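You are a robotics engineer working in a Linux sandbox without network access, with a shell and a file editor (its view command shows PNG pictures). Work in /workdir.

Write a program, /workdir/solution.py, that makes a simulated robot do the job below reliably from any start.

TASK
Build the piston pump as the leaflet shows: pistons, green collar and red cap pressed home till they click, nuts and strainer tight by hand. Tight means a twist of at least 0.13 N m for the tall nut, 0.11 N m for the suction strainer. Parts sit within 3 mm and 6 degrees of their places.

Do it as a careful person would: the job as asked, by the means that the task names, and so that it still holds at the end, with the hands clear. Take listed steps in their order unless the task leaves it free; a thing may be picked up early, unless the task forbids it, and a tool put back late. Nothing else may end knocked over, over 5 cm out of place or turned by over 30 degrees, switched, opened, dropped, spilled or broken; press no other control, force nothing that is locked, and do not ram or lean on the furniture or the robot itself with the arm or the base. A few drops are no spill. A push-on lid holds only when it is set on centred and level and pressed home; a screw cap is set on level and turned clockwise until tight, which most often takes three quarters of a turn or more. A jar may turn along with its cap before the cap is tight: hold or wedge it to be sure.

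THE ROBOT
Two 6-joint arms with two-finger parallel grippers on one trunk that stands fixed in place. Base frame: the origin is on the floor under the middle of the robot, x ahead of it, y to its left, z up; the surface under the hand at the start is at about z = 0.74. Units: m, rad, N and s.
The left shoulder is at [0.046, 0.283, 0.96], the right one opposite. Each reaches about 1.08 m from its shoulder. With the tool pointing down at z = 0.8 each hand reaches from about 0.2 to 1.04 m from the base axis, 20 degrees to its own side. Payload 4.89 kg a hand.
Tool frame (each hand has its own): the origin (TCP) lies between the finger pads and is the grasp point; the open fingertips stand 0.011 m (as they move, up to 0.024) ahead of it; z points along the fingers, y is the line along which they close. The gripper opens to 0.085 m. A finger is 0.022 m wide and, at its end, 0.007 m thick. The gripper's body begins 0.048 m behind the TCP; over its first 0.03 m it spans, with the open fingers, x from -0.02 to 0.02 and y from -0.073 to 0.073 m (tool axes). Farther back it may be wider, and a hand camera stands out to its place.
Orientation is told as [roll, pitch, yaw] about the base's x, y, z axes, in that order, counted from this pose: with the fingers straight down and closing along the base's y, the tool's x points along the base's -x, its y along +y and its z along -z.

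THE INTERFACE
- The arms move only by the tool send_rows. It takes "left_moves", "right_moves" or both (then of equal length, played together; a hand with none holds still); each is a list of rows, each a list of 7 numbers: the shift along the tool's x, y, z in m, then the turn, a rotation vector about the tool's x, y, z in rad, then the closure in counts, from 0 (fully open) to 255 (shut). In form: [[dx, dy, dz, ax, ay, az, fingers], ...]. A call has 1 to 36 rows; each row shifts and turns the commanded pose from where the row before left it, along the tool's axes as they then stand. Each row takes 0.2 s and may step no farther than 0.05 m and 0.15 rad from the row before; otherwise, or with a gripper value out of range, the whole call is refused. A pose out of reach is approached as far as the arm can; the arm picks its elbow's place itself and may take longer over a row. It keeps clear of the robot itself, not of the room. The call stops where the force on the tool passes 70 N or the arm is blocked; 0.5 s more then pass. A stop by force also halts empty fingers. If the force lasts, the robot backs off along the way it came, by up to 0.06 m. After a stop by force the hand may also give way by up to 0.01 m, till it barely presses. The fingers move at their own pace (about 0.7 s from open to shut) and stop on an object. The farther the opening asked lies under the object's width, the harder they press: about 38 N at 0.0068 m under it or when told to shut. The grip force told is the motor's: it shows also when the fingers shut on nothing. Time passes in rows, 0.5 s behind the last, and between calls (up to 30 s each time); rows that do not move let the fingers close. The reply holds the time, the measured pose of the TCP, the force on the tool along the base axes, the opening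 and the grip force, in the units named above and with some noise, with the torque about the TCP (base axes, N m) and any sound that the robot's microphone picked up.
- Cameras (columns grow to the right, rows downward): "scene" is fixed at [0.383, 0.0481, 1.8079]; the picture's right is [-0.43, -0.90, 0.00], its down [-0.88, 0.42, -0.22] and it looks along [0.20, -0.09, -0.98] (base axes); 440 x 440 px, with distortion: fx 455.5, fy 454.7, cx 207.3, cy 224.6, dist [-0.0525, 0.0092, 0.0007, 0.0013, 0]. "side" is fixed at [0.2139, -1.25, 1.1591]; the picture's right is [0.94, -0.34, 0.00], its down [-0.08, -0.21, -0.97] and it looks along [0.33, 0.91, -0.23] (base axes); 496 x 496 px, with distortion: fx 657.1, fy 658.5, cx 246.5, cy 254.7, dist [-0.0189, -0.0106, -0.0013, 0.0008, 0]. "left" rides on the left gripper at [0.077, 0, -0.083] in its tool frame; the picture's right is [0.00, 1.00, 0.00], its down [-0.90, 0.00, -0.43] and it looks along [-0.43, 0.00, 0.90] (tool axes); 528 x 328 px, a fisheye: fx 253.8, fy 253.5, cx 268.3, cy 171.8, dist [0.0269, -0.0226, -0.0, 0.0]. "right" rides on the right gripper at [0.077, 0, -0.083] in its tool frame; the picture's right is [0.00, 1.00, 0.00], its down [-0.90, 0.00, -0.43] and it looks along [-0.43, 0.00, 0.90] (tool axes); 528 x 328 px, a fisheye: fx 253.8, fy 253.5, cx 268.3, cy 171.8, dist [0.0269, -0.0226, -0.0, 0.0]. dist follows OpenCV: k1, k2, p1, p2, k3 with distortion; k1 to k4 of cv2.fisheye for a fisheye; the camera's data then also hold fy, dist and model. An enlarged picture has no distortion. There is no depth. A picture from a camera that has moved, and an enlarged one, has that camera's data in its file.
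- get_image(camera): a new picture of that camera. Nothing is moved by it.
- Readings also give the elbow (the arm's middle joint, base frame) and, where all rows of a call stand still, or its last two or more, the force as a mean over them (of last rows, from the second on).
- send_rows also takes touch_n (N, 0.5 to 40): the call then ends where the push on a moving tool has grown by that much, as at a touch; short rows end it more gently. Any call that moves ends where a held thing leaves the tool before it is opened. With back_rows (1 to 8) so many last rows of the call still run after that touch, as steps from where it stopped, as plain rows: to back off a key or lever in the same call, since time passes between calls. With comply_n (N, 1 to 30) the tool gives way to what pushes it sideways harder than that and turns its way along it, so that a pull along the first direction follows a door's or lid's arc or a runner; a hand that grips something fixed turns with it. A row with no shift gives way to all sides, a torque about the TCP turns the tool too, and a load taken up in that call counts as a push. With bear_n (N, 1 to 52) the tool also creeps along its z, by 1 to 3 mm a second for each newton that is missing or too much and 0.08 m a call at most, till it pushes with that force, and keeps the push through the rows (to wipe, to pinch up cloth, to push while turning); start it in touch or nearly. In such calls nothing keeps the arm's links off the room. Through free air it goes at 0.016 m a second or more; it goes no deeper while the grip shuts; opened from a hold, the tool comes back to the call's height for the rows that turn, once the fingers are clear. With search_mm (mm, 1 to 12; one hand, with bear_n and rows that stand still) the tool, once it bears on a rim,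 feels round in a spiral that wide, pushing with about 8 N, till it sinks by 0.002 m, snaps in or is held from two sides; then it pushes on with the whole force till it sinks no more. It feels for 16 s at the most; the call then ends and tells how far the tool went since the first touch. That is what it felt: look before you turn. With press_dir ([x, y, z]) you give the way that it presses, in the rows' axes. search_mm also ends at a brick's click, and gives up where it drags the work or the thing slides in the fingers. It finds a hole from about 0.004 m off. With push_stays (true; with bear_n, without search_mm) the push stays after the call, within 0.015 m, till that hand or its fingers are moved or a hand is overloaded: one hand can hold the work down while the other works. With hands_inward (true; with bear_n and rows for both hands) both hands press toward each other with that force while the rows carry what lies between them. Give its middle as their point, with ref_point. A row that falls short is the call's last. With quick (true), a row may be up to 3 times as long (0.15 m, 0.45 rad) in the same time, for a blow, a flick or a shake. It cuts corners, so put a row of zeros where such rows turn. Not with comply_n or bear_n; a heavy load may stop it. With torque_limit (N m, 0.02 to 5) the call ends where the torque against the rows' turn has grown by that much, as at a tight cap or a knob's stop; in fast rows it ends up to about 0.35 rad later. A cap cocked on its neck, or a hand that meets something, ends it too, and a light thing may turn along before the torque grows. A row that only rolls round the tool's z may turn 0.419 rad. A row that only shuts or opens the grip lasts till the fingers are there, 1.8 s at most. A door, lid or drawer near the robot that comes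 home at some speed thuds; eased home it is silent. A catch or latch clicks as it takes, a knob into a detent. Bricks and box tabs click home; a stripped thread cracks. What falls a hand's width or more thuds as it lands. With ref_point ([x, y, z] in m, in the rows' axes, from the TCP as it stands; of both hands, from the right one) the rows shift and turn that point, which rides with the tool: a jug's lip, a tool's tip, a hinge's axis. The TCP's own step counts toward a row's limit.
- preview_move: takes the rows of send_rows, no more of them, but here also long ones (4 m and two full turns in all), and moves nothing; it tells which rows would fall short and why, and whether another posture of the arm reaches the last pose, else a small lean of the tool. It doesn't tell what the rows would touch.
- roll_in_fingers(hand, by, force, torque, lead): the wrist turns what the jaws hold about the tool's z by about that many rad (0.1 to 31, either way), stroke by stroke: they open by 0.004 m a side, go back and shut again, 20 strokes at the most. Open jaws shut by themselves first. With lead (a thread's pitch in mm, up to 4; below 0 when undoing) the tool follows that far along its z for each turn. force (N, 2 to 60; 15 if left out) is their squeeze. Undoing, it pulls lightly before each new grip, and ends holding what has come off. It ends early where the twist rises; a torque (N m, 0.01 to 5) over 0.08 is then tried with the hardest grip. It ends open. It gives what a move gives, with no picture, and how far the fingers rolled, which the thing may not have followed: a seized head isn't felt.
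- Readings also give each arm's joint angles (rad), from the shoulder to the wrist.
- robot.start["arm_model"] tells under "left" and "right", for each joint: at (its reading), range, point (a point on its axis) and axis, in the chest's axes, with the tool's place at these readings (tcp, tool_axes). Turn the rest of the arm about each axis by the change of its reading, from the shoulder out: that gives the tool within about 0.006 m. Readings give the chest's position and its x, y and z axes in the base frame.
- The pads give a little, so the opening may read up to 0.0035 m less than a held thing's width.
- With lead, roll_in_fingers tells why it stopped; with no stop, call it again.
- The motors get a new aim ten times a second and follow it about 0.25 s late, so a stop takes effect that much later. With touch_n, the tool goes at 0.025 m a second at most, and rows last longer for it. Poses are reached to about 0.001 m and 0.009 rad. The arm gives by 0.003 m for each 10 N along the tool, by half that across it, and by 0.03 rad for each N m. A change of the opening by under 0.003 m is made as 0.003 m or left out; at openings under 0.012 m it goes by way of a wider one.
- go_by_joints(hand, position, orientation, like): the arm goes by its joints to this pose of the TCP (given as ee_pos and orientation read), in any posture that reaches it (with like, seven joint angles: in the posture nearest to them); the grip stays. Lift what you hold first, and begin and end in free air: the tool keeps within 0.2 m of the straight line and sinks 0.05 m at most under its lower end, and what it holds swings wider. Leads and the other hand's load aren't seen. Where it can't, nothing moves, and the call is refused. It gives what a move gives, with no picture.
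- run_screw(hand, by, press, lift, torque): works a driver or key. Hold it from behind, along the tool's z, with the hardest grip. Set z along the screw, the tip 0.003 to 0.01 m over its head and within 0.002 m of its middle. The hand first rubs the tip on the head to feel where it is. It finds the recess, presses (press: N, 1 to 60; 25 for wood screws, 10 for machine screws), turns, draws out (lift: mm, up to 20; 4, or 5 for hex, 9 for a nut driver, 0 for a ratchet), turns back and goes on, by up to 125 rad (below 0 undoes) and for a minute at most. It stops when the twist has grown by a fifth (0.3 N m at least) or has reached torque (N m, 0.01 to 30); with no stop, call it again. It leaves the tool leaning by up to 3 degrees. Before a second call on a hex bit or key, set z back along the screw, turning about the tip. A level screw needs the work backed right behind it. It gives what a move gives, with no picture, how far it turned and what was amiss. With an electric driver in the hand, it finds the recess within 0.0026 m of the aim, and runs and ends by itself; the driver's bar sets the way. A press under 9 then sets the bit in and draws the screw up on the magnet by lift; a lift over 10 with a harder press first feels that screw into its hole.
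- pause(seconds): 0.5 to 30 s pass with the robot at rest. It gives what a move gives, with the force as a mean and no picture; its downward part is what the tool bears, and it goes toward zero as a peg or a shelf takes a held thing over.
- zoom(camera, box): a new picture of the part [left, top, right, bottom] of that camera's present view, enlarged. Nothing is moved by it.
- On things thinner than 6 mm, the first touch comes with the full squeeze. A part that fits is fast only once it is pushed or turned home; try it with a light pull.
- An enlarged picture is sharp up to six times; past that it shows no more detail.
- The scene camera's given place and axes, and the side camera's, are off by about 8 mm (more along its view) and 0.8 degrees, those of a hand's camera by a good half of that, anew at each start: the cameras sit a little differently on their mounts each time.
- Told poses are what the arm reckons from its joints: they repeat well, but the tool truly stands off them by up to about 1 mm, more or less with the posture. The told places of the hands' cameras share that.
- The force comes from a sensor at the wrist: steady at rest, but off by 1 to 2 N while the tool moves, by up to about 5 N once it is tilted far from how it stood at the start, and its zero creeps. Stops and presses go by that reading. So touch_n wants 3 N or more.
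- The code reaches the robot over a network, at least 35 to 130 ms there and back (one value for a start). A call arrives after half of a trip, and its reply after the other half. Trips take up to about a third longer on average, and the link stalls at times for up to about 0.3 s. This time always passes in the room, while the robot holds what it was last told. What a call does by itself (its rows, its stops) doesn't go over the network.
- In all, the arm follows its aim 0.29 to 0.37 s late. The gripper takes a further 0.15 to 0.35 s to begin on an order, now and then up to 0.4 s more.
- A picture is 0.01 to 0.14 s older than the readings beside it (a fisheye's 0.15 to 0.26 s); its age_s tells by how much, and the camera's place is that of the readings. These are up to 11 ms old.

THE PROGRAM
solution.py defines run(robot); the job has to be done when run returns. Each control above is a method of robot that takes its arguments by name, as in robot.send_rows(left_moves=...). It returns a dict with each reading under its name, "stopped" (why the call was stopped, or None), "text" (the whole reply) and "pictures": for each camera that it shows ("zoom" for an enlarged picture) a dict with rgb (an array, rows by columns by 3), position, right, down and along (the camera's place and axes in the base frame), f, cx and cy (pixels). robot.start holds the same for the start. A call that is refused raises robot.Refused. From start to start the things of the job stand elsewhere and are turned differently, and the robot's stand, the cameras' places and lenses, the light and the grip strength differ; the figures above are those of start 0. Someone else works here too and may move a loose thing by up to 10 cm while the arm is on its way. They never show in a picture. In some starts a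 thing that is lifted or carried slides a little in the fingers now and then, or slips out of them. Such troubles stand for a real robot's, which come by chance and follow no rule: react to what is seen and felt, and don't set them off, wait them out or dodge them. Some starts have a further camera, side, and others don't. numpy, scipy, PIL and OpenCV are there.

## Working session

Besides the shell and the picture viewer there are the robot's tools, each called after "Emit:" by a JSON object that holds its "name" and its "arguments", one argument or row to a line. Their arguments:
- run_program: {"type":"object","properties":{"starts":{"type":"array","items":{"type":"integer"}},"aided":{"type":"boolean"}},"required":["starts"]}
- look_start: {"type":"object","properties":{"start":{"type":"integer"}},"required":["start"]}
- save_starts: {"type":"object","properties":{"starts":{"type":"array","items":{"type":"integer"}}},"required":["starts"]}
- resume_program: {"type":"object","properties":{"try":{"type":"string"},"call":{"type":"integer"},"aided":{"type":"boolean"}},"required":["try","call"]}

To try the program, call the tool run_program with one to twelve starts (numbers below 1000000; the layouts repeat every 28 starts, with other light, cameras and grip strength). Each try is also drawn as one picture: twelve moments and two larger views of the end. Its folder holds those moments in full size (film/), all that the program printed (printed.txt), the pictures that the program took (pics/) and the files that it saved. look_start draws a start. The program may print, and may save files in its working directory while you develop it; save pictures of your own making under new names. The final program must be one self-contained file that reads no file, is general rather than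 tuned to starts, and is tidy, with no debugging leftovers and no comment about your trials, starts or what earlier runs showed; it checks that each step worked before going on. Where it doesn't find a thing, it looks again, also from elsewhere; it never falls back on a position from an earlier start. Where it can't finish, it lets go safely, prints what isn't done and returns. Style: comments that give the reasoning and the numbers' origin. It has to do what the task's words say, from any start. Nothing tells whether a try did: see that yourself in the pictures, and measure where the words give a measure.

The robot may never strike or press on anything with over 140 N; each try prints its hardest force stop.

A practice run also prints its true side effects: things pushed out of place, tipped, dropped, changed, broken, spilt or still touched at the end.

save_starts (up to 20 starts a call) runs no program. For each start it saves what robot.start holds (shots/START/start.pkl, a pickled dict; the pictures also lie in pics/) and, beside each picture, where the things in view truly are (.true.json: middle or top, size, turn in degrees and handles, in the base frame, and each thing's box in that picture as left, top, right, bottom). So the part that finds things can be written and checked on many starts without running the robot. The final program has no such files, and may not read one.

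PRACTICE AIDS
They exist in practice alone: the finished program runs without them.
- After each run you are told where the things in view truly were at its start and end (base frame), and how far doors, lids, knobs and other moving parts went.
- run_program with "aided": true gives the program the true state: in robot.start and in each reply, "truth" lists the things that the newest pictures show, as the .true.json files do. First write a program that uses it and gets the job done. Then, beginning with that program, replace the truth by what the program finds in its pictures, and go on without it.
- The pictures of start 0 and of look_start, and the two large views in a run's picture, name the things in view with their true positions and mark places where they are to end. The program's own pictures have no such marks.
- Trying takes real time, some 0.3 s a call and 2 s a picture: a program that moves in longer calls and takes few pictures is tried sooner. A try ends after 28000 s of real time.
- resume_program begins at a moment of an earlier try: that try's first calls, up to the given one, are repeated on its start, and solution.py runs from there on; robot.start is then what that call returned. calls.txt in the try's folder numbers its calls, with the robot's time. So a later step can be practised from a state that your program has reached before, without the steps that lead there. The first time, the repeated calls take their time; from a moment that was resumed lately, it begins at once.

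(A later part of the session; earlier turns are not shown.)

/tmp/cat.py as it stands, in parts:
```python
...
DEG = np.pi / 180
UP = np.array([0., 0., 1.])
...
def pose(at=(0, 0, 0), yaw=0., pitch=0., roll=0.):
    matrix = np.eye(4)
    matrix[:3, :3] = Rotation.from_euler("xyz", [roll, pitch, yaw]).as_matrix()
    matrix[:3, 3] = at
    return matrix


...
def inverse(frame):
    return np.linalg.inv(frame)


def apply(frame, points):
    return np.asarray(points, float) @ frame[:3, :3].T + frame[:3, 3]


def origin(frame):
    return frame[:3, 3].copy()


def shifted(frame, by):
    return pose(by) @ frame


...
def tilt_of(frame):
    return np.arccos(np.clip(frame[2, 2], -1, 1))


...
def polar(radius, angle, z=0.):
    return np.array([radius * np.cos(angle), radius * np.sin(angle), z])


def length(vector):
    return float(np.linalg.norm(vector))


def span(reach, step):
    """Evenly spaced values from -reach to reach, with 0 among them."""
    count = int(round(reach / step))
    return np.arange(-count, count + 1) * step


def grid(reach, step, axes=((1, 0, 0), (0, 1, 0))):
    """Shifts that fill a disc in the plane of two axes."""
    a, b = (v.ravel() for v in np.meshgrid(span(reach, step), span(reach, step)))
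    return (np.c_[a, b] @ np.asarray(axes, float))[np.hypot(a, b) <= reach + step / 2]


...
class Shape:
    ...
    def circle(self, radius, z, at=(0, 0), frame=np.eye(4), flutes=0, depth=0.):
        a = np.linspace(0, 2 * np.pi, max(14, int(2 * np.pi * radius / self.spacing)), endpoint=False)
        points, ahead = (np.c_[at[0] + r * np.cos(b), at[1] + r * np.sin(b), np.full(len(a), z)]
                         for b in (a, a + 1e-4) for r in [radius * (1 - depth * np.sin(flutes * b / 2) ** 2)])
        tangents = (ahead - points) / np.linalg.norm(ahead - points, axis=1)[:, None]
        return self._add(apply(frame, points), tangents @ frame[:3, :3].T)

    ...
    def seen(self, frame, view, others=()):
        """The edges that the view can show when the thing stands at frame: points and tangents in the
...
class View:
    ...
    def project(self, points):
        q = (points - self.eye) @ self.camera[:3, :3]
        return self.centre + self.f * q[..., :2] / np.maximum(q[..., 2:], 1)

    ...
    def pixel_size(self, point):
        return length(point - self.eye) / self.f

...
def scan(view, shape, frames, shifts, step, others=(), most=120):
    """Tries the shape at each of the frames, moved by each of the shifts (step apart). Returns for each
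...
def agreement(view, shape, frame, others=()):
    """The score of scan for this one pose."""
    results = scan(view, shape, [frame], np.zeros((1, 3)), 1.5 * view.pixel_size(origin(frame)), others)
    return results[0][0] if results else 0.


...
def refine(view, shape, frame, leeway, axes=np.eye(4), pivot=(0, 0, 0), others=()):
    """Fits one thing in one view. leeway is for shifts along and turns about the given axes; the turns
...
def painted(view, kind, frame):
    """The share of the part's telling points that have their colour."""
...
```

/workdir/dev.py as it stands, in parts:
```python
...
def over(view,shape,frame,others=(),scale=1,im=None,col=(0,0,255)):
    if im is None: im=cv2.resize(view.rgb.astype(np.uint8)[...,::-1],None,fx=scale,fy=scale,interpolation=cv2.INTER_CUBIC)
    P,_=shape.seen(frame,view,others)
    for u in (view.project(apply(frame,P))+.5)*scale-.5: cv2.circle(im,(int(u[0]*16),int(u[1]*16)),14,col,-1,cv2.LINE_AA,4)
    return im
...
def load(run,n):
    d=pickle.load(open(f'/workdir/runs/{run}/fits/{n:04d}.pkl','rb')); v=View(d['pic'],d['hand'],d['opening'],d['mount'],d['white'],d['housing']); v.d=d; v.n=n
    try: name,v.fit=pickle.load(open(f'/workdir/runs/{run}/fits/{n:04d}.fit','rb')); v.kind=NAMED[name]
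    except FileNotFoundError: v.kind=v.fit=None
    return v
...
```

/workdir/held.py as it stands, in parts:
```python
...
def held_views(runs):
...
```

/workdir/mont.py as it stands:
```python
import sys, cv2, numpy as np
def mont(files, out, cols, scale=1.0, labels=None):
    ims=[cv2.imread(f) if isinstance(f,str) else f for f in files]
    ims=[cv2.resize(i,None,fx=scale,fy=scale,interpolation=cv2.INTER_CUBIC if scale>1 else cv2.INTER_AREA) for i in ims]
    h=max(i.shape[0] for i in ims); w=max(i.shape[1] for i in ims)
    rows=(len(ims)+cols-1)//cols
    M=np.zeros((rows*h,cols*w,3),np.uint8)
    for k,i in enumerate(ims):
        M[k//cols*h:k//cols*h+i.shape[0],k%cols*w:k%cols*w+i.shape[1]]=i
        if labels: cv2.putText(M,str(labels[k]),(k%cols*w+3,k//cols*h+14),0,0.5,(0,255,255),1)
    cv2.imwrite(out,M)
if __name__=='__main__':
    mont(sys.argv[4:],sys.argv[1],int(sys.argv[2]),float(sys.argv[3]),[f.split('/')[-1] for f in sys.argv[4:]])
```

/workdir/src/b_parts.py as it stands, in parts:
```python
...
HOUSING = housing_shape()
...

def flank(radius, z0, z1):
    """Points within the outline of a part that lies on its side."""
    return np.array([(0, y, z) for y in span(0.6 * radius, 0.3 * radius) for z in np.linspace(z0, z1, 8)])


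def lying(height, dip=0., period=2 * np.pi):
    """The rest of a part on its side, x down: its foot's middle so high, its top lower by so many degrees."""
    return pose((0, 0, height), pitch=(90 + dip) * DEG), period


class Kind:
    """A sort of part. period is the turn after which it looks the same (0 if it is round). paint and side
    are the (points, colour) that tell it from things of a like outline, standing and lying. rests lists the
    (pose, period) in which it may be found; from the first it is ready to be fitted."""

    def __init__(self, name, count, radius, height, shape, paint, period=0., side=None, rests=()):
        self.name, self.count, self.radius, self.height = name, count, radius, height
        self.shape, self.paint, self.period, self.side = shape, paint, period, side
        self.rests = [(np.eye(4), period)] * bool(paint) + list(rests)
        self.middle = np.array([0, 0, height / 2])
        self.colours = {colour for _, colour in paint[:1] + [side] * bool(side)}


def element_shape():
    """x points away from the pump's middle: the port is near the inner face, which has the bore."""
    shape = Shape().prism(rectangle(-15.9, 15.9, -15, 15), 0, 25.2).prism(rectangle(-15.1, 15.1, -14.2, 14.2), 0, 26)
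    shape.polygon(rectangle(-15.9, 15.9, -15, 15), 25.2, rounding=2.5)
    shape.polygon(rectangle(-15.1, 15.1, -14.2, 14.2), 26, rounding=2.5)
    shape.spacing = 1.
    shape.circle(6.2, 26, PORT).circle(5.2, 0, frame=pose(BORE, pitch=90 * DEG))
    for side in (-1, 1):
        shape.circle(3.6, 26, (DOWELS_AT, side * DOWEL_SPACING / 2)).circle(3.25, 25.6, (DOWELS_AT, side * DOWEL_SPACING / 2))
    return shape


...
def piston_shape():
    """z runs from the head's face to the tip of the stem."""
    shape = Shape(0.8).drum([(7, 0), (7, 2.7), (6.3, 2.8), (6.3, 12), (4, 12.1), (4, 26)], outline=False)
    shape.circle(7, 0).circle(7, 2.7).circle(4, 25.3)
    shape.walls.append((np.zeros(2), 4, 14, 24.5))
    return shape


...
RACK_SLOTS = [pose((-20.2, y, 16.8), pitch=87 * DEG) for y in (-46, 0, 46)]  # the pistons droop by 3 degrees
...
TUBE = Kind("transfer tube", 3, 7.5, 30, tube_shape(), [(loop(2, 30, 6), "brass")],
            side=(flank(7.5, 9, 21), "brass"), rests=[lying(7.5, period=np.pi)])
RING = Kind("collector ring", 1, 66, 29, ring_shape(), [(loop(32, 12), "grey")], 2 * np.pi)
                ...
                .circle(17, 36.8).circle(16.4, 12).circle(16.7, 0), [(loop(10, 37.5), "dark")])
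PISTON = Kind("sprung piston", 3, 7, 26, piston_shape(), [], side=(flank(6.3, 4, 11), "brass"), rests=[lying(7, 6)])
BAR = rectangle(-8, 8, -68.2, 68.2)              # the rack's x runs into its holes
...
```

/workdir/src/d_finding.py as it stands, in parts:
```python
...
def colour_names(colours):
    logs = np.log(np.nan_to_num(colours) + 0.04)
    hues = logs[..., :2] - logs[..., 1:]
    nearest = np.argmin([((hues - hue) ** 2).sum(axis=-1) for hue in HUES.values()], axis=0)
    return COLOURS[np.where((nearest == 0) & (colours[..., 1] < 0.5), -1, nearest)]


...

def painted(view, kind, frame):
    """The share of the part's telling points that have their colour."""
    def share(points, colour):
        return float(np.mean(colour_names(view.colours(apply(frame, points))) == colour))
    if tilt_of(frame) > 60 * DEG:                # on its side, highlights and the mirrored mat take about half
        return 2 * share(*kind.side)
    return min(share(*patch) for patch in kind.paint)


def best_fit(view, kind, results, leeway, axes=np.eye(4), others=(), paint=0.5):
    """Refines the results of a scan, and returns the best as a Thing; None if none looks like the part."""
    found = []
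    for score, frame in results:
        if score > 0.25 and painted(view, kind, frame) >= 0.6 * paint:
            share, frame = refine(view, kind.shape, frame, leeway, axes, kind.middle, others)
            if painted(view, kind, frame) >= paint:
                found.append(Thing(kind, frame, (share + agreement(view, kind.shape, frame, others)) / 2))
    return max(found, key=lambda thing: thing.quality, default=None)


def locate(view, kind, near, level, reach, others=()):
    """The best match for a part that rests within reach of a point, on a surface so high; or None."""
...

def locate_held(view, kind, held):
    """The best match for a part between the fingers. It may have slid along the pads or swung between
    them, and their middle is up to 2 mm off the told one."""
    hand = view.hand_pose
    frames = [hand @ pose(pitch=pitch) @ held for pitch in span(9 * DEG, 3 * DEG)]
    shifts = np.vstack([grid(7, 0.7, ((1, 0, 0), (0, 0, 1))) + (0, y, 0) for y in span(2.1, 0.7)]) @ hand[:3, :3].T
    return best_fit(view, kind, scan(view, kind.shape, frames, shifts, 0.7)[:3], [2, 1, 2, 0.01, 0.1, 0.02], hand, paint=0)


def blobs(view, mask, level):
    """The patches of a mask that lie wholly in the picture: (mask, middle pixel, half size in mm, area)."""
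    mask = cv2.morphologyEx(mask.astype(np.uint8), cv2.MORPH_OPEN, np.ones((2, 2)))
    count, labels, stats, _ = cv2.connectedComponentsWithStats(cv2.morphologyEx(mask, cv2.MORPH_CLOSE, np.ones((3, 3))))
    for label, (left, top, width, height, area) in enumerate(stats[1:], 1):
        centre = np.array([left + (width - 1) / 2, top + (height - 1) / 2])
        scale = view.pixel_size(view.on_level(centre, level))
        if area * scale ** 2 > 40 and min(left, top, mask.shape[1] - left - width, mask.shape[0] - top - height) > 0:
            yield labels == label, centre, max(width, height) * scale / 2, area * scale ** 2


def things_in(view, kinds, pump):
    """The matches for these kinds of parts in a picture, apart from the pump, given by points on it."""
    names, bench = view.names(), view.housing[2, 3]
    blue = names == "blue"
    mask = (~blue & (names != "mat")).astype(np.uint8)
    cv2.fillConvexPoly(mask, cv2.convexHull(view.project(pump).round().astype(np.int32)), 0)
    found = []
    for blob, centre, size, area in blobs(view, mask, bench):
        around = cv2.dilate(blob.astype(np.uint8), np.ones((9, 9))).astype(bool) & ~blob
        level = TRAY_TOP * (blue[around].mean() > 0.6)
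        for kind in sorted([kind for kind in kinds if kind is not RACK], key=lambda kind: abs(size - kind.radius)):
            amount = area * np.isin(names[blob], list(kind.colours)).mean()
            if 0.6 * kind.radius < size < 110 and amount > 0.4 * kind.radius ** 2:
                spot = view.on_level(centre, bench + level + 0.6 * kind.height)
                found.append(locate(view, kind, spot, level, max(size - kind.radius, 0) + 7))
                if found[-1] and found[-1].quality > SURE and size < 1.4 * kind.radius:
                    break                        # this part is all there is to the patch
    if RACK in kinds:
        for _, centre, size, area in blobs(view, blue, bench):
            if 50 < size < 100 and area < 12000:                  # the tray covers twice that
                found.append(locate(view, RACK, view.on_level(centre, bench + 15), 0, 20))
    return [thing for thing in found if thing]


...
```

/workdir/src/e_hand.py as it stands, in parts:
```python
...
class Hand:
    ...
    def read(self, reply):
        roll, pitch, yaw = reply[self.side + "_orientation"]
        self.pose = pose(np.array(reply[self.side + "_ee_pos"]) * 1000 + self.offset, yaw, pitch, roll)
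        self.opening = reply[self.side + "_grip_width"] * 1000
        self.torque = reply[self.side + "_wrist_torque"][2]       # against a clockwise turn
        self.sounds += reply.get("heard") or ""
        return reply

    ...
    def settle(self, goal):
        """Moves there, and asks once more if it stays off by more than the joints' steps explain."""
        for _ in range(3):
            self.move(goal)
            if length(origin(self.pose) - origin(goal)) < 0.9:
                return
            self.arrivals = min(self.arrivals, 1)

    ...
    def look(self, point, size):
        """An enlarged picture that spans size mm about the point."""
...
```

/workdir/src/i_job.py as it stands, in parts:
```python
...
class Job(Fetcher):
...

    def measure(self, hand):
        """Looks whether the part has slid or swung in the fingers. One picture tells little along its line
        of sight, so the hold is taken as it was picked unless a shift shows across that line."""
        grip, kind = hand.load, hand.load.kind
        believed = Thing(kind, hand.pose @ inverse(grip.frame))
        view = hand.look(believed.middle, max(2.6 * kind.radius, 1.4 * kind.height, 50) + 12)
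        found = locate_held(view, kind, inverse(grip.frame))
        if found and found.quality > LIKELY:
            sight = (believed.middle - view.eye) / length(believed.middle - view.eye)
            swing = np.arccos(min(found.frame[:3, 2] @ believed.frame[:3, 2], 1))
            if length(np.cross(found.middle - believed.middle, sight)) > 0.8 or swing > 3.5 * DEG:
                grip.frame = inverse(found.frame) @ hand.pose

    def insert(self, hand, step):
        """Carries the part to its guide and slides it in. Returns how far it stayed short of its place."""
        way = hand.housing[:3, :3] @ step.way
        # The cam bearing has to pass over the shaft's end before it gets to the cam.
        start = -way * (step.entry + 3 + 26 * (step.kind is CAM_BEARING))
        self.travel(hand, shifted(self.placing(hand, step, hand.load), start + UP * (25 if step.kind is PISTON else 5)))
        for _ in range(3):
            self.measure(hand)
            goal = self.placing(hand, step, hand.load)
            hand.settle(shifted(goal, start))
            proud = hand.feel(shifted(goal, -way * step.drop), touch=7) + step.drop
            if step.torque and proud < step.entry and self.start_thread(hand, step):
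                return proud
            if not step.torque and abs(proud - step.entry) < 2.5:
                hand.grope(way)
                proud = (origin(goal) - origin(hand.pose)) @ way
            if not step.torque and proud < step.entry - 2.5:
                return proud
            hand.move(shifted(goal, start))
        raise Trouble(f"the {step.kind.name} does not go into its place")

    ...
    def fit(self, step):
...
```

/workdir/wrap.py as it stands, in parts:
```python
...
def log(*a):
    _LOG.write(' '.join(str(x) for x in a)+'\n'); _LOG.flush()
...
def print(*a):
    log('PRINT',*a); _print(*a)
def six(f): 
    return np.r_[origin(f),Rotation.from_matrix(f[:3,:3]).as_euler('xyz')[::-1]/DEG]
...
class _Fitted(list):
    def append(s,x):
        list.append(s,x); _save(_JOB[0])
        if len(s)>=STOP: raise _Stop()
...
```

View /workdir/v/a.png

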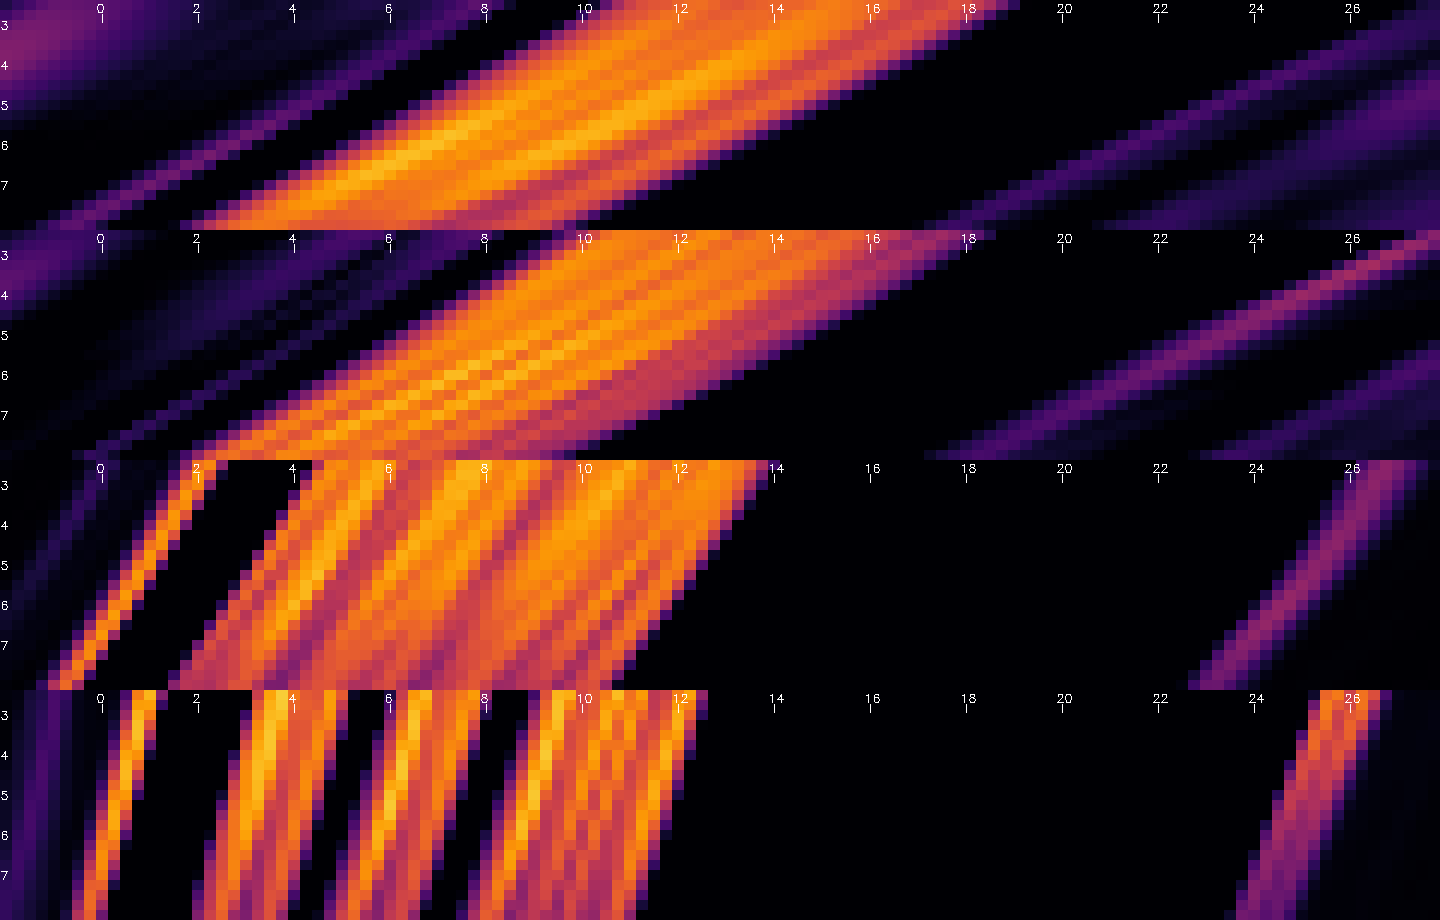

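```bash
cd /workdir && python - <<'E'
import re
def sub(f,a,b):
    s=open(f).read(); assert s.count(a)==1,(f,a,s.count(a)); open(f,'w').write(s.replace(a,b))
sub('src/b_parts.py','''    shape.circle(7, 0).circle(7, 2.7).circle(4, 25.3)
''','''    for radius, z in ((7, 0), (7, 2.7), (6.5, 4), (6.5, 6.5), (6.5, 9), (6.5, 11.3), (4, 25.3)):      # head, coils, tip
        shape.circle(radius, z)
''')
s=open('src/d_finding.py').read()
a=s.index('def locate_held'); b=s.index('def blobs')
s=s[:a]+'''def slid(view, kind, held):
    """The pose of a part in the hand, if it is seen to have slid down the pads or swung between them since it
    was held so; else None. One picture tells little along its line of sight, so no other shift is looked for."""
    hand, middle = view.hand_pose, apply(held, kind.middle)
    play = grid(1.2, 0.6) @ hand[:3, :3].T
    swung = [hand @ pose(middle, pitch=pitch) @ pose(-middle) @ held for pitch in span(21 * DEG, 3 * DEG)]
    down = np.array([(x, y, -z) for x in span(0.5, 0.5) for y in span(1.2, 0.6) for z in np.arange(0, 12, 0.7)])
    kept, moved = scan(view, kind.shape, [hand @ held], play, 0.7), scan(view, kind.shape, swung, down @ hand[:3, :3].T, 0.7)
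    # By chance the wider search gains up to 0.05; a slide of 3 mm costs the old pose 0.13 or more.
    return inverse(hand) @ moved[0][1] if kept and moved[0][0] > max(kept[0][0] + 0.12, 0.45) else None


'''+s[b:]
open('src/d_finding.py','w').write(s)
s=open('src/i_job.py').read()
a=s.index('    def measure'); b=s.index('    def insert')
s=s[:a]+'''    def measure(self, hand):
        """Looks whether the part still sits in the fingers as it was picked, and corrects the grip if not."""
        grip, kind = hand.load, hand.load.kind
        view = hand.look(apply(hand.pose @ inverse(grip.frame), kind.middle), max(2.6 * kind.radius, 1.4 * kind.height, 50) + 12)
        held = slid(view, kind, inverse(grip.frame))
        if held is not None:
            grip.frame = inverse(held)

'''+s[b:]
open('src/i_job.py','w').write(s)
sub('src/e_hand.py','''        self.torque = reply[''','''        self.force = length(reply[self.side + "_wrist_force"])
        self.torque = reply[''')
sub('src/e_hand.py','''asks once more if it stays off by more than the joints' steps explain."""''','''asks once more if it stays off by more than the joints' steps or a touch explain."""''')
sub('src/e_hand.py',"if length(origin(self.pose) - origin(goal)) < 0.9:","if length(origin(self.pose) - origin(goal)) < 0.9 or self.force > 7:")
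s=open('wrap.py').read()
s+='''
_slid=slid
def slid(view,kind,held):
    r=_slid(view,kind,held); H=view.hand_pose
    k=scan(view,kind.shape,[H@held],grid(1.2,.6)@H[:3,:3].T,.7)
    log(f'   held@{view.n} {kind.name} kept {k[0][0] if k else -1:.2f}','' if r is None else f'SLID {six(r)} from {six(held)} score {agreement(view,kind.shape,H@r):.2f}')
    im=view.rgb.astype(np.uint8)[...,::-1].copy()
    for f,c in ((H@held,(0,0,255)),)+(((H@r,(0,255,0)),) if r is not None else ()):
        for u in view.project(apply(f,kind.shape.seen(f,view)[0])): cv2.circle(im,(int(u[0]*16),int(u[1]*16)),14,c,-1,cv2.LINE_AA,4)
    cv2.imwrite(f'fits/{view.n:04d}.jpg',im)
    return r
import warnings; warnings.filterwarnings('ignore',message='Gimbal')
'''
open('wrap.py','w').write(s)
E
cat > d4.py <<'E'
from held import *
for run,n,kind,held in held_views(['021_start11','022_start11','022_start22']):
    v=load(run,n); r=slid(v,kind,held); out=[]
    for dz,p in ((2,0),(4,0),(7,0),(0,8),(3,10)):
        m=apply(held,kind.middle); b=shifted(pose(m,pitch=p*DEG)@pose(-m)@held,UP*dz); q=slid(v,kind,b)
        q=b if q is None else q; e=apply(q,kind.middle)-m; out.append(f"{'-' if q is b else '+'}({e[0]:4.1f},{e[2]:4.1f},{(Rotation.from_matrix(q[:3,:3]@held[:3,:3].T).as_rotvec()/DEG)[1]:3.0f})")
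    print(n,f'{kind.name:16s}',r is None,*out)
for n in (261,264,311,314,320,323):
    v=load('022_start11',n); t=locate(v,PISTON,apply(v.fit,PISTON.middle),0,10); u=locate(v,TUBE,apply(v.fit,PISTON.middle),0,10); print(n,t.quality,t.middle,np.arctan2(t.frame[1,2],t.frame[0,2])/DEG,u and u.quality)
for n in (258,267,308,317):
    v=load('022_start11',n); print(n,[(t.kind.name,round(t.quality,2),np.round(t.middle)) for t in things_in(v,[PISTON,TUBE],apply(v.housing,HOUSING.points))])
E
python d4.py
```

```text
101 main bearing     True +( 0.5,-0.8, -0) +( 0.5,-0.9, -0) +( 0.0,-0.7, -0) -(-0.0,-0.0,  8) +(-0.0,-0.5,  1)
125 pump element     True -( 0.0, 2.0,  0) +(-0.0,-0.2, -0) +( 0.5,-0.7, -0) +( 0.5,-0.7, -1) +(-0.5, 0.2,  1)
150 pump element     True -( 0.0, 2.0,  0) +( 0.5, 0.5,  0) +( 0.5,-0.0,  0) +( 0.5,-0.0, -1) +( 0.5, 0.2,  1)
174 pump element     True +(-0.5,-0.8, -0) +(-0.5,-0.9, -0) +(-0.5,-0.7, -0) +( 0.5,-1.4, -1) +( 0.5,-1.2, -2)
199 sprung piston    False +(-0.5,-3.6, 21) +(-0.5,-3.7, 21) +(-0.5,-3.5, 21) +( 0.0,-7.0, 29) +(-0.5,-6.1, 28)
101 main bearing     True +( 0.5,-0.8, -0) +( 0.5,-0.9, -0) +( 0.5,-0.7, -0) -( 0.0, 0.0,  8) +( 0.0,-0.5,  1)
125 pump element     True -( 0.0, 2.0,  0) +( 0.5,-0.2, -0) +(-0.0,-0.0, -0) +( 0.5,-0.0, -1) +( 0.0, 0.2,  1)
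149 pump element     True -( 0.0, 2.0,  0) +( 0.5, 0.5,  0) +( 0.5, 0.7,  0) +( 0.5, 0.0,  2) +( 0.5, 0.2,  1)
173 pump element     True +(-0.5,-0.8, -0) +( 0.5,-1.6, -0) +(-0.5,-0.7, -0) +( 0.5,-1.4, -1) +( 0.5,-1.2, -2)
199 sprung piston    False +(-0.5,-4.3, 21) +(-0.5,-4.4, 21) +(-0.5,-3.5, 18) +(-0.5,-7.0, 29) +(-0.5,-6.8, 28)
224 sprung piston    False +(-0.5,-3.6, 21) +(-0.5,-3.7, 21) +( 0.0,-4.2, 21) -( 0.0, 0.0,  8) +(-0.5,-4.0, 22)
279 sprung piston    False +(-0.5,-3.6, 21) +(-0.5,-3.7, 21) +(-0.0,-4.2, 21) +(-0.5,-6.3, 29) +(-0.5,-6.1, 28)
73 main bearing     True +( 0.5,-0.8,  0) +( 0.5,-0.9,  0) +( 0.5,-0.7,  0) -(-0.0, 0.0,  8) +( 0.0,-0.5,  1)
97 pump element     True -( 0.0, 2.0,  0) +(-0.5, 0.5,  0) +(-0.5, 0.7,  0) +(-0.0,-0.0, -1) +(-0.5, 0.2,  1)
121 pump element     True -( 0.0, 2.0,  0) +( 0.0,-0.2, -0) +( 0.5,-0.7, -0) +( 0.0, 0.0, -1) +(-0.5, 0.2,  1)
146 pump element     True -( 0.0, 2.0,  0) +( 0.5,-0.2, -0) +( 0.5,-0.7, -0) +( 0.5, 0.0, -1) +( 0.5,-0.5,  1)
170 sprung piston    True +(-0.5,-2.9, 21) +(-0.5,-3.0, 21) +(-0.5,-2.8, 21) +(-0.5,-2.8, 23) +(-0.5,-4.0, 25)
195 sprung piston    True -( 0.0, 2.0,  0) -( 0.0, 4.0,  0) -( 0.0, 7.0,  0) -( 0.0,-0.0,  8) -( 0.0, 3.0, 10)
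221 sprung piston    True -( 0.0, 2.0,  0) +(-0.5,-3.7, 21) +(-0.5,-3.5, 21) +(-0.5,-3.5, 23) +(-0.5,-4.0, 22)
249 camshaft         True +( 0.5,-0.8,  0) +( 0.5,-0.9,  0) +( 0.5,-1.4,  0) +( 0.5,-2.1,  2) +( 0.5,-1.9,  1)
276 cam bearing      True -( 0.0, 2.0,  0) +( 0.5,-0.2,  0) +( 0.5, 0.0,  0) -( 0.0, 0.0,  8) +(-0.0, 0.2,  1)
300 green collar     True -( 0.0, 2.0,  0) +( 0.5,-0.2, -0) +( 0.5,-0.0, -0) +( 0.5,-0.0, -1) +( 0.5, 0.2,  1)
324 transfer tube    True -( 0.0, 2.0,  0) +( 0.5,-1.6,  3) +( 0.5,-0.7,  0) +(-0.0,-0.0, -1) +(-0.5, 0.9, -2)
348 transfer tube    True -( 0.0, 2.0,  0) +( 0.5,-0.2,  0) +( 0.5,-0.0,  0) +( 0.5,-0.7,  2) +( 0.5,-0.5,  1)
375 transfer tube    True -( 0.0, 2.0,  0) +( 0.5,-0.9, -0) +( 0.5,-0.7, -0) +( 0.5,-0.7, -1) +( 0.5,-1.2,  1)
401 collector ring   True -( 0.0, 2.0,  0) +(-0.5,-0.9, -0) +(-0.5,-1.4, -0) +(-0.5,-1.4, -1) +(-0.5,-1.2,  1)
441 tall nut         True -( 0.0, 2.0,  0) +( 0.5,-0.2, -0) +( 0.5, 0.0, -0) -(-0.0, 0.0,  8) +( 0.5, 0.2, -2)
483 tall nut         True -( 0.0, 2.0,  0) +( 0.5,-0.2, -0) +( 0.5, 0.0, -0) -(-0.0,-0.0,  8) +( 0.5,-0.5,  1)
526 tall nut         True -( 0.0, 2.0,  0) +( 0.5,-0.9, -3) +( 0.0,-0.7, -0) -( 0.0, 0.0,  8) +( 0.5,-1.2,  1)
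563 tall nut         True -( 0.0, 2.0,  0) +(-0.5, 0.5,  3) +(-0.0, 0.0, -3) -( 0.0, 0.0,  8) +( 0.5,-0.5, -2)
689 red cap          True -( 0.0, 2.0,  0) +( 0.5,-0.2,  0) +( 0.5,-0.7,  0) -(-0.0,-0.0,  8) +( 0.5,-0.5,  1)
716 suction strainer True +(-0.5,-0.1, -3) +(-0.5,-0.2, -3) +(-0.5, 0.0, -3) +(-0.5, 0.0, -4) +(-0.5,-0.5, -2)
261 0.47653302790657165 [402.07 -51.91 745.76] 33.11311772629876 NoneTraceback (most recent call last):
  File "/workdir/d4.py", line 9, in <module>
    v=load('022_start11',n); t=locate(v,PISTON,apply(v.fit,PISTON.middle),0,10); u=locate(v,TUBE,apply(v.fit,PISTON.middle),0,10); print(n,t.quality,t.middle,np.arctan2(t.frame[1,2],t.frame[0,2])/DEG,u and u.quality)
                                                                                                                                           ^^^^^^^^^
AttributeError: 'NoneType' object has no attribute 'quality'
```

```bash
cd /workdir && cat > d4.py <<'E'
from dev import *
ims=[]
for n in (261,264,311,314,320,323):
    v=load('022_start11',n); f=v.fit
    sh,g=refine(v,PISTON.shape,f,[2,2,.3,0,0,.2],np.eye(4),PISTON.middle)
    t=locate(v,PISTON,apply(v.fit,PISTON.middle),0,10)
    print(n,'share',round(sh,2),'agree',round(agreement(v,PISTON.shape,g),2),'paint',painted(v,PISTON,g),t and (round(t.quality,2),t.middle))
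    im=over(v,PISTON.shape,g,scale=3); c=v.project(apply(g,PISTON.middle)[None])[0]*3; r=int(60/v.pixel_size(origin(g)))
    ims.append(cv2.resize(cv2.getRectSubPix(im,(2*r,2*r),tuple(map(float,c))),(500,500)))
cv2.imwrite('v/a.png',np.vstack([np.hstack(ims[:3]),np.hstack(ims[3:])]))
E
python d4.py
```

```text
261 share 0.53 agree 0.42 paint 1.3 (0.48, array([402.07, -51.91, 745.76]))
264 share 0.54 agree 0.39 paint 1.5 None
311 share 0.47 agree 0.41 paint 1.2 (0.44, array([404.95, -53.26, 744.27]))
314 share 0.41 agree 0.31 paint 1.35 None
320 share 0.37 agree 0.34 paint 1.3 (0.5, array([405.36, -53.66, 744.27]))
323 share 0.42 agree 0.29 paint 1.3 None
```

View /workdir/v/a.png

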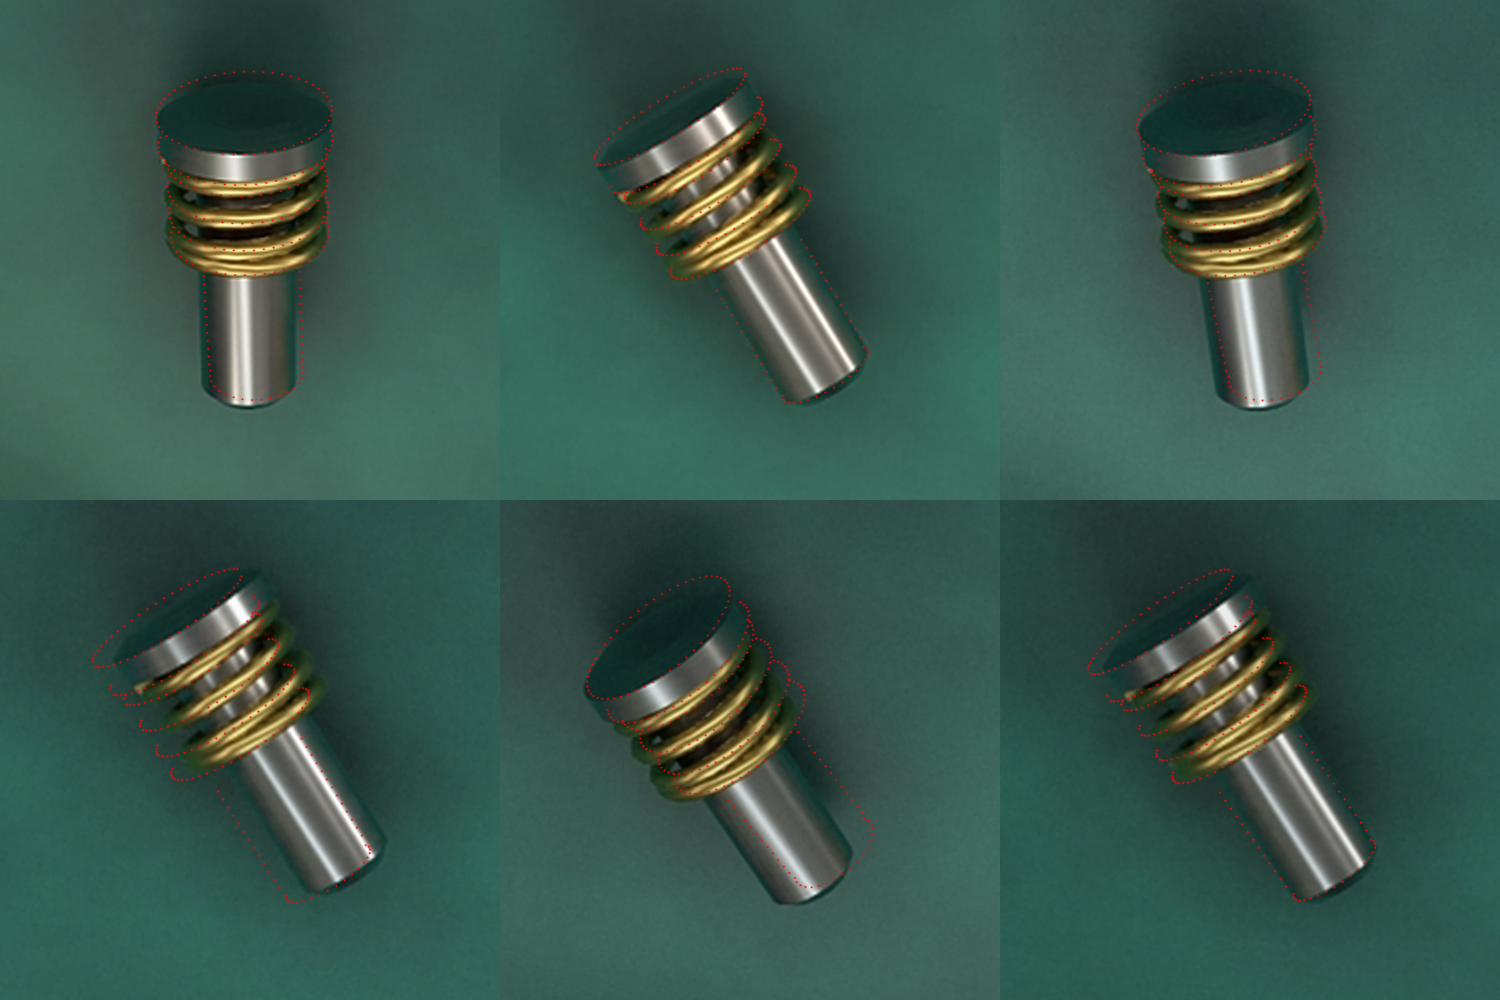

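```bash
cd /workdir && cat > ed.py <<'E'
def sub(f,a,b,n=1):
    f='/workdir/src/'+f if not f.startswith('/') else f
    s=open(f).read(); assert s.count(a)==n,(f,a,s.count(a)); open(f,'w').write(s.replace(a,b))
def between(f,a,b,new):
    f='/workdir/src/'+f if not f.startswith('/') else f
    s=open(f).read(); i=s.index(a); j=s.index(b,i+1); open(f,'w').write(s[:i]+new+s[j:])
E
python - <<'E'
from ed import *
between('b_parts.py','class Kind','def element_shape','''class Kind:
    """A sort of part. period is the turn after which it looks the same (0 if it is round). paint and side
    list the (points, colours) that tell it from things of a like outline, standing and lying. rests lists the
    (pose, period) in which it may be found; from the first it is ready to be fitted. Of a part that mirrors
    the mat, only the share clarity of the usual edges shows."""

    def __init__(self, name, count, radius, height, shape, paint, period=0., side=(), rests=(), clarity=1.):
        self.name, self.count, self.radius, self.height = name, count, radius, height
        self.shape, self.paint, self.period, self.side, self.clarity = shape, paint, period, side, clarity
        self.rests = [(np.eye(4), period)] * bool(paint) + list(rests)
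        self.middle = np.array([0, 0, height / 2])
        self.colours = [colour for _, colours in [*paint[:1], *side[:1]] for colour in colours.split()]


''')
between('b_parts.py','def flank','def lying','''def crest(radius, z0, z1):
    """Points along the upper side of a part that lies with its x down."""
    return np.array([polar(radius, np.pi + angle, z) for angle in span(0.4, 0.2) for z in np.linspace(z0, z1, 8)])


''')
sub('b_parts.py','side=(flank(7.5, 9, 21), "brass")','side=[(crest(7.5, 9, 21), "brass")]')
sub('b_parts.py','[], side=(flank(6.3, 4, 11), "brass"), rests=[lying(7, 6)])','[], rests=[lying(7, 6)], clarity=0.6,\n              side=[(crest(6.3, 4, 11), "brass"), (crest(4, 16, 24), "grey dark")])')
between('d_finding.py','def painted','def best_fit','''def painted(view, kind, frame):
    """The share of the part's telling points that have their colour."""
    return min(float(np.isin(colour_names(view.colours(apply(frame, points))), colours.split()).mean())
               for points, colours in (kind.side if tilt_of(frame) > 60 * DEG else kind.paint))


''')
sub('d_finding.py','(share + agreement(view, kind.shape, frame, others)) / 2))','(share + agreement(view, kind.shape, frame, others)) / 2 / kind.clarity))')
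sub('d_finding.py','list(kind.colours)','kind.colours')
sub('i_job.py','''            self.measure(hand)
''','''            if step.kind is not PISTON:          # of which the fingers show too little
                self.measure(hand)
''')
E
cat > d4.py <<'E'
from dev import *
sh=lambda v,k,f:[round(float(np.isin(colour_names(v.colours(apply(f,p))),c.split()).mean()),2) for p,c in k.side]
for n in (261,264,311,314,320,323):
    v=load('022_start11',n); t=locate(v,PISTON,apply(v.fit,PISTON.middle),0,10); u=locate(v,TUBE,apply(v.fit,PISTON.middle),0,10); print(n,sh(v,PISTON,v.fit),t and (round(t.quality,2),t.middle,round(np.arctan2(t.frame[1,2],t.frame[0,2])/DEG),sh(v,PISTON,t.frame)),u and u.quality)
for n in (258,267,308,317):
    v=load('022_start11',n); print(n,[(t.kind.name,round(t.quality,2),np.round(t.middle),sh(v,t.kind,t.frame)) for t in things_in(v,[PISTON,TUBE],apply(v.housing,HOUSING.points))])
for run,ns in (('022_start11',(190,215,270,295)),('022_start22',(161,186,212))):
  for n in ns:
    v=load(run,n); print(n,[sh(v,PISTON,v.fit@s) for s in RACK_SLOTS])
E
python d4.py
```

```text
261 [0.93, 1.0] (0.79, array([402.07, -51.91, 745.76]), 33, [0.9, 1.0]) None
264 [0.68, 1.0] None None
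311 [0.95, 1.0] (0.73, array([404.95, -53.26, 744.27]), 34, [0.95, 1.0]) 0.10228045559859623
314 [0.72, 0.8] None None
320 [1.0, 0.97] (0.83, array([405.36, -53.66, 744.27]), 30, [0.95, 1.0]) None
323 [0.72, 1.0] None None
258 [('transfer tube', 0.76, array([ 366., -207.,  755.]), [0.97]), ('transfer tube', 0.56, array([416.,   7., 748.]), [1.0])]
267 [('transfer tube', 0.65, array([ 366., -207.,  755.]), [0.15]), ('transfer tube', 0.51, array([415.,   6., 748.]), [1.0])]
308 [('transfer tube', 0.46, array([411.,   5., 754.]), [0.5])]
317 [('transfer tube', 0.68, array([ 369., -209.,  754.]), [0.15]), ('transfer tube', 0.42, array([394., -58., 754.]), [0.0]), ('transfer tube', 0.43, array([409.,   4., 754.]), [0.0])]
190 [[0.9, 0.0], [0.9, 0.0], [0.95, 0.0]]
215 [[0.0, 0.0], [0.93, 0.0], [0.93, 0.0]]
270 [[0.0, 0.0], [0.0, 0.0], [0.9, 0.0]]
295 [[0.0, 0.0], [0.0, 0.0], [0.0, 0.0]]
161 [[0.8, 0.0], [0.85, 0.0], [0.85, 0.0]]
186 [[0.82, 0.0], [0.0, 0.0], [0.93, 0.0]]
212 [[0.88, 0.0], [0.0, 0.0], [0.0, 0.0]]
```

```bash
cd /workdir && cat > d4.py <<'E'
import dev
from dev import *
sh=lambda v,k,f:[round(float(np.isin(colour_names(v.colours(apply(f,p))),c.split()).mean()),2) for p,c in (k.side if tilt_of(f)>1 else k.paint)]
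_b=dev.best_fit; ims=[]
def bf(v,kind,results,leeway,axes=np.eye(4),others=(),paint=.5):
    for s,f in results[:3]:
        share,g=refine(v,kind.shape,f,leeway,axes,kind.middle,others)
        print('   ',kind.name,round(s,2),np.round(apply(f,kind.middle)),'head',round(np.arctan2(f[1,2],f[0,2])/DEG),'tilt',round(tilt_of(f)/DEG),sh(v,kind,f),'->',round(share,2),round(agreement(v,kind.shape,g),2),sh(v,kind,g))
    f=results[0][1]; im=over(v,kind.shape,f,scale=6); c=v.project(apply(f,kind.middle)[None])[0]*6; r=int(6*24/v.pixel_size(origin(f)))
    ims.append(cv2.resize(cv2.getRectSubPix(im,(2*r,2*r),tuple(map(float,c))),(320,320)))
    return _b(v,kind,results,leeway,axes,others,paint)
dev.best_fit=bf
v=load('022_start11',264); print(264); locate(v,PISTON,apply(v.fit,PISTON.middle),0,10)
for n in (258,308,):
    v=load('022_start11',n); print(n); print([(t.kind.name,round(t.quality,2),np.round(t.middle)) for t in things_in(v,[PISTON,TUBE],apply(v.housing,HOUSING.points))])
ims+=[ims[0]*0]*(-len(ims)%6)
cv2.imwrite('v/a.png',np.vstack([np.hstack(ims[i:i+6]) for i in range(0,len(ims),6)]))
E
python d4.py
```

```text
264
    sprung piston 0.4 [404. -46. 746.] head 127 tilt 96 [0.0, 0.0] -> 0.2 0.17 [0.0, 0.0]
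    sprung piston 0.37 [403. -43. 746.] head 119 tilt 96 [0.0, 0.0] -> 0.32 0.16 [0.0, 0.0]
    sprung piston 0.36 [404. -47. 746.] head 136 tilt 96 [0.0, 0.0] -> 0.19 0.18 [0.0, 0.0]
258
    transfer tube 0.6 [ 367. -206.  755.] head 0 tilt 0 [1.0] -> 0.88 0.64 [1.0]
    transfer tube 0.22 [ 366. -210.  748.] head 55 tilt 90 [0.95] -> 0.34 0.22 [0.93]
    transfer tube 0.22 [ 362. -210.  748.] head -49 tilt 90 [0.93] -> 0.26 0.27 [0.93]
    transfer tube 0.21 [ 367. -209.  748.] head 44 tilt 90 [0.82] -> 0.33 0.24 [0.85]
    sprung piston 0.26 [ 355. -195.  746.] head 135 tilt 96 [0.0, 0.8] -> 0.26 0.31 [0.0, 0.8]
    sprung piston 0.26 [ 357. -194.  746.] head 124 tilt 96 [0.0, 0.15] -> 0.28 0.3 [0.0, 0.2]
    sprung piston 0.23 [ 361. -207.  746.] head -39 tilt 96 [0.35, 0.0] -> 0.24 0.28 [0.35, 0.0]
    transfer tube 0.21 [411. -48. 755.] head 0 tilt 0 [0.0] -> 0.43 0.18 [0.0]
    transfer tube 0.27 [399. -40. 748.] head -61 tilt 90 [0.0] -> 0.37 0.28 [0.0]
    transfer tube 0.26 [403. -37. 748.] head -71 tilt 90 [0.0] -> 0.26 0.25 [0.0]
    transfer tube 0.24 [398. -40. 748.] head -51 tilt 90 [0.0] -> 0.24 0.22 [0.0]
    sprung piston 0.5 [411. -58. 746.] head -58 tilt 96 [0.0, 0.0] -> 0.59 0.47 [0.0, 0.0]
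    sprung piston 0.43 [413. -58. 746.] head -48 tilt 96 [0.0, 0.0] -> 0.4 0.45 [0.0, 0.0]
    sprung piston 0.41 [401. -45. 746.] head 124 tilt 96 [0.0, 0.0] -> 0.5 0.37 [0.0, 0.0]
    transfer tube 0.33 [423.   2. 755.] head 0 tilt 0 [1.0] -> 0.46 0.3 [1.0]
    transfer tube 0.28 [419.  16. 748.] head 75 tilt 90 [0.12] -> 0.27 0.28 [0.12]
    transfer tube 0.28 [422.  16. 748.] head 66 tilt 90 [0.12] -> 0.29 0.26 [0.1]
    transfer tube 0.28 [413.  18. 748.] head -90 tilt 90 [0.12] -> 0.23 0.26 [0.12]
    sprung piston 0.61 [412.   0. 746.] head -98 tilt 96 [1.0, 0.0] -> 0.46 0.6 [1.0, 0.0]
    sprung piston 0.59 [409.  -2. 746.] head -108 tilt 96 [0.75, 0.0] -> 0.39 0.59 [0.75, 0.0]
    sprung piston 0.57 [414.  -1. 746.] head -88 tilt 96 [1.0, 0.0] -> 0.39 0.59 [1.0, 0.0]
    transfer tube 0.31 [581.  73. 755.] head 0 tilt 0 [0.0] -> 0.35 0.32 [0.0]
    transfer tube 0.33 [588.  75. 748.] head -48 tilt 90 [0.0] -> 0.41 0.29 [0.0]
    transfer tube 0.32 [587.  75. 748.] head -37 tilt 90 [0.0] -> 0.46 0.33 [0.0]
    transfer tube 0.32 [591.  75. 748.] head -26 tilt 90 [0.0] -> 0.36 0.3 [0.0]
    sprung piston 0.51 [600.  70. 746.] head 155 tilt 96 [0.12, 0.0] -> 0.46 0.5 [0.17, 0.0]
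    sprung piston 0.48 [597.  71. 746.] head 144 tilt 96 [0.05, 0.0] -> 0.45 0.46 [0.1, 0.0]
    sprung piston 0.47 [600.  72. 746.] head 166 tilt 96 [0.15, 0.0] -> 0.55 0.45 [0.12, 0.0]
[('transfer tube', 0.76, array([ 366., -207.,  755.])), ('transfer tube', 0.56, array([416.,   7., 748.]))]
308
    transfer tube 0.22 [395. -55. 754.] head 0 tilt 0 [0.5] -> 0.54 0.23 [0.5]
    transfer tube 0.18 [411. -59. 746.] head -70 tilt 90 [0.0] -> 0.32 0.16 [0.0]
    transfer tube 0.18 [410. -59. 746.] head -80 tilt 90 [0.0] -> 0.29 0.17 [0.0]
    transfer tube 0.16 [400. -56. 746.] head -90 tilt 90 [0.6] -> 0.27 0.16 [0.62]
    sprung piston 0.39 [404. -41. 744.] head 107 tilt 96 [0.0, 0.0] -> 0.45 0.39 [0.0, 0.0]
    sprung piston 0.38 [402. -41. 744.] head 117 tilt 96 [0.0, 0.0] -> 0.45 0.37 [0.0, 0.0]
    sprung piston 0.36 [404. -47. 744.] head 128 tilt 96 [0.0, 0.0] -> 0.48 0.37 [0.0, 0.0]
    transfer tube 0.37 [411.   5. 754.] head 0 tilt 0 [1.0] -> 0.53 0.39 [1.0]
    transfer tube 0.26 [425.  15. 746.] head 75 tilt 90 [0.12] -> 0.3 0.27 [0.1]
    transfer tube 0.25 [419.   4. 746.] head -13 tilt 90 [1.0] -> 0.75 0.29 [1.0]
    transfer tube 0.25 [426.  15. 746.] head 65 tilt 90 [0.12] -> 0.33 0.25 [0.12]
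    sprung piston 0.56 [421.  -4. 744.] head -99 tilt 96 [0.88, 0.0] -> 0.5 0.55 [0.88, 0.0]
    sprung piston 0.54 [418.  -4. 744.] head -109 tilt 96 [0.85, 0.0] -> 0.56 0.55 [0.88, 0.0]
    sprung piston 0.54 [423.  11. 744.] head 75 tilt 96 [1.0, 0.0] -> 0.46 0.53 [1.0, 0.0]
    transfer tube 0.29 [585.  74. 754.] head 0 tilt 0 [0.0] -> 0.41 0.29 [0.0]
    transfer tube 0.33 [595.  73. 746.] head -79 tilt 90 [0.0] -> 0.46 0.34 [0.0]
    transfer tube 0.29 [594.  73. 746.] head -67 tilt 90 [0.0] -> 0.46 0.31 [0.0]
    transfer tube 0.28 [595.  69. 746.] head -90 tilt 90 [0.0] -> 0.4 0.31 [0.0]
    sprung piston 0.46 [599.  62. 744.] head 116 tilt 96 [0.17, 0.0] -> 0.44 0.46 [0.25, 0.0]
    sprung piston 0.44 [601.  63. 744.] head 128 tilt 96 [0.2, 0.0] -> 0.43 0.46 [0.23, 0.0]
    sprung piston 0.44 [598.  80. 744.] head -97 tilt 96 [0.25, 0.0] -> 0.48 0.45 [0.23, 0.0]
[('transfer tube', 0.46, array([411.,   5., 754.]))]
```

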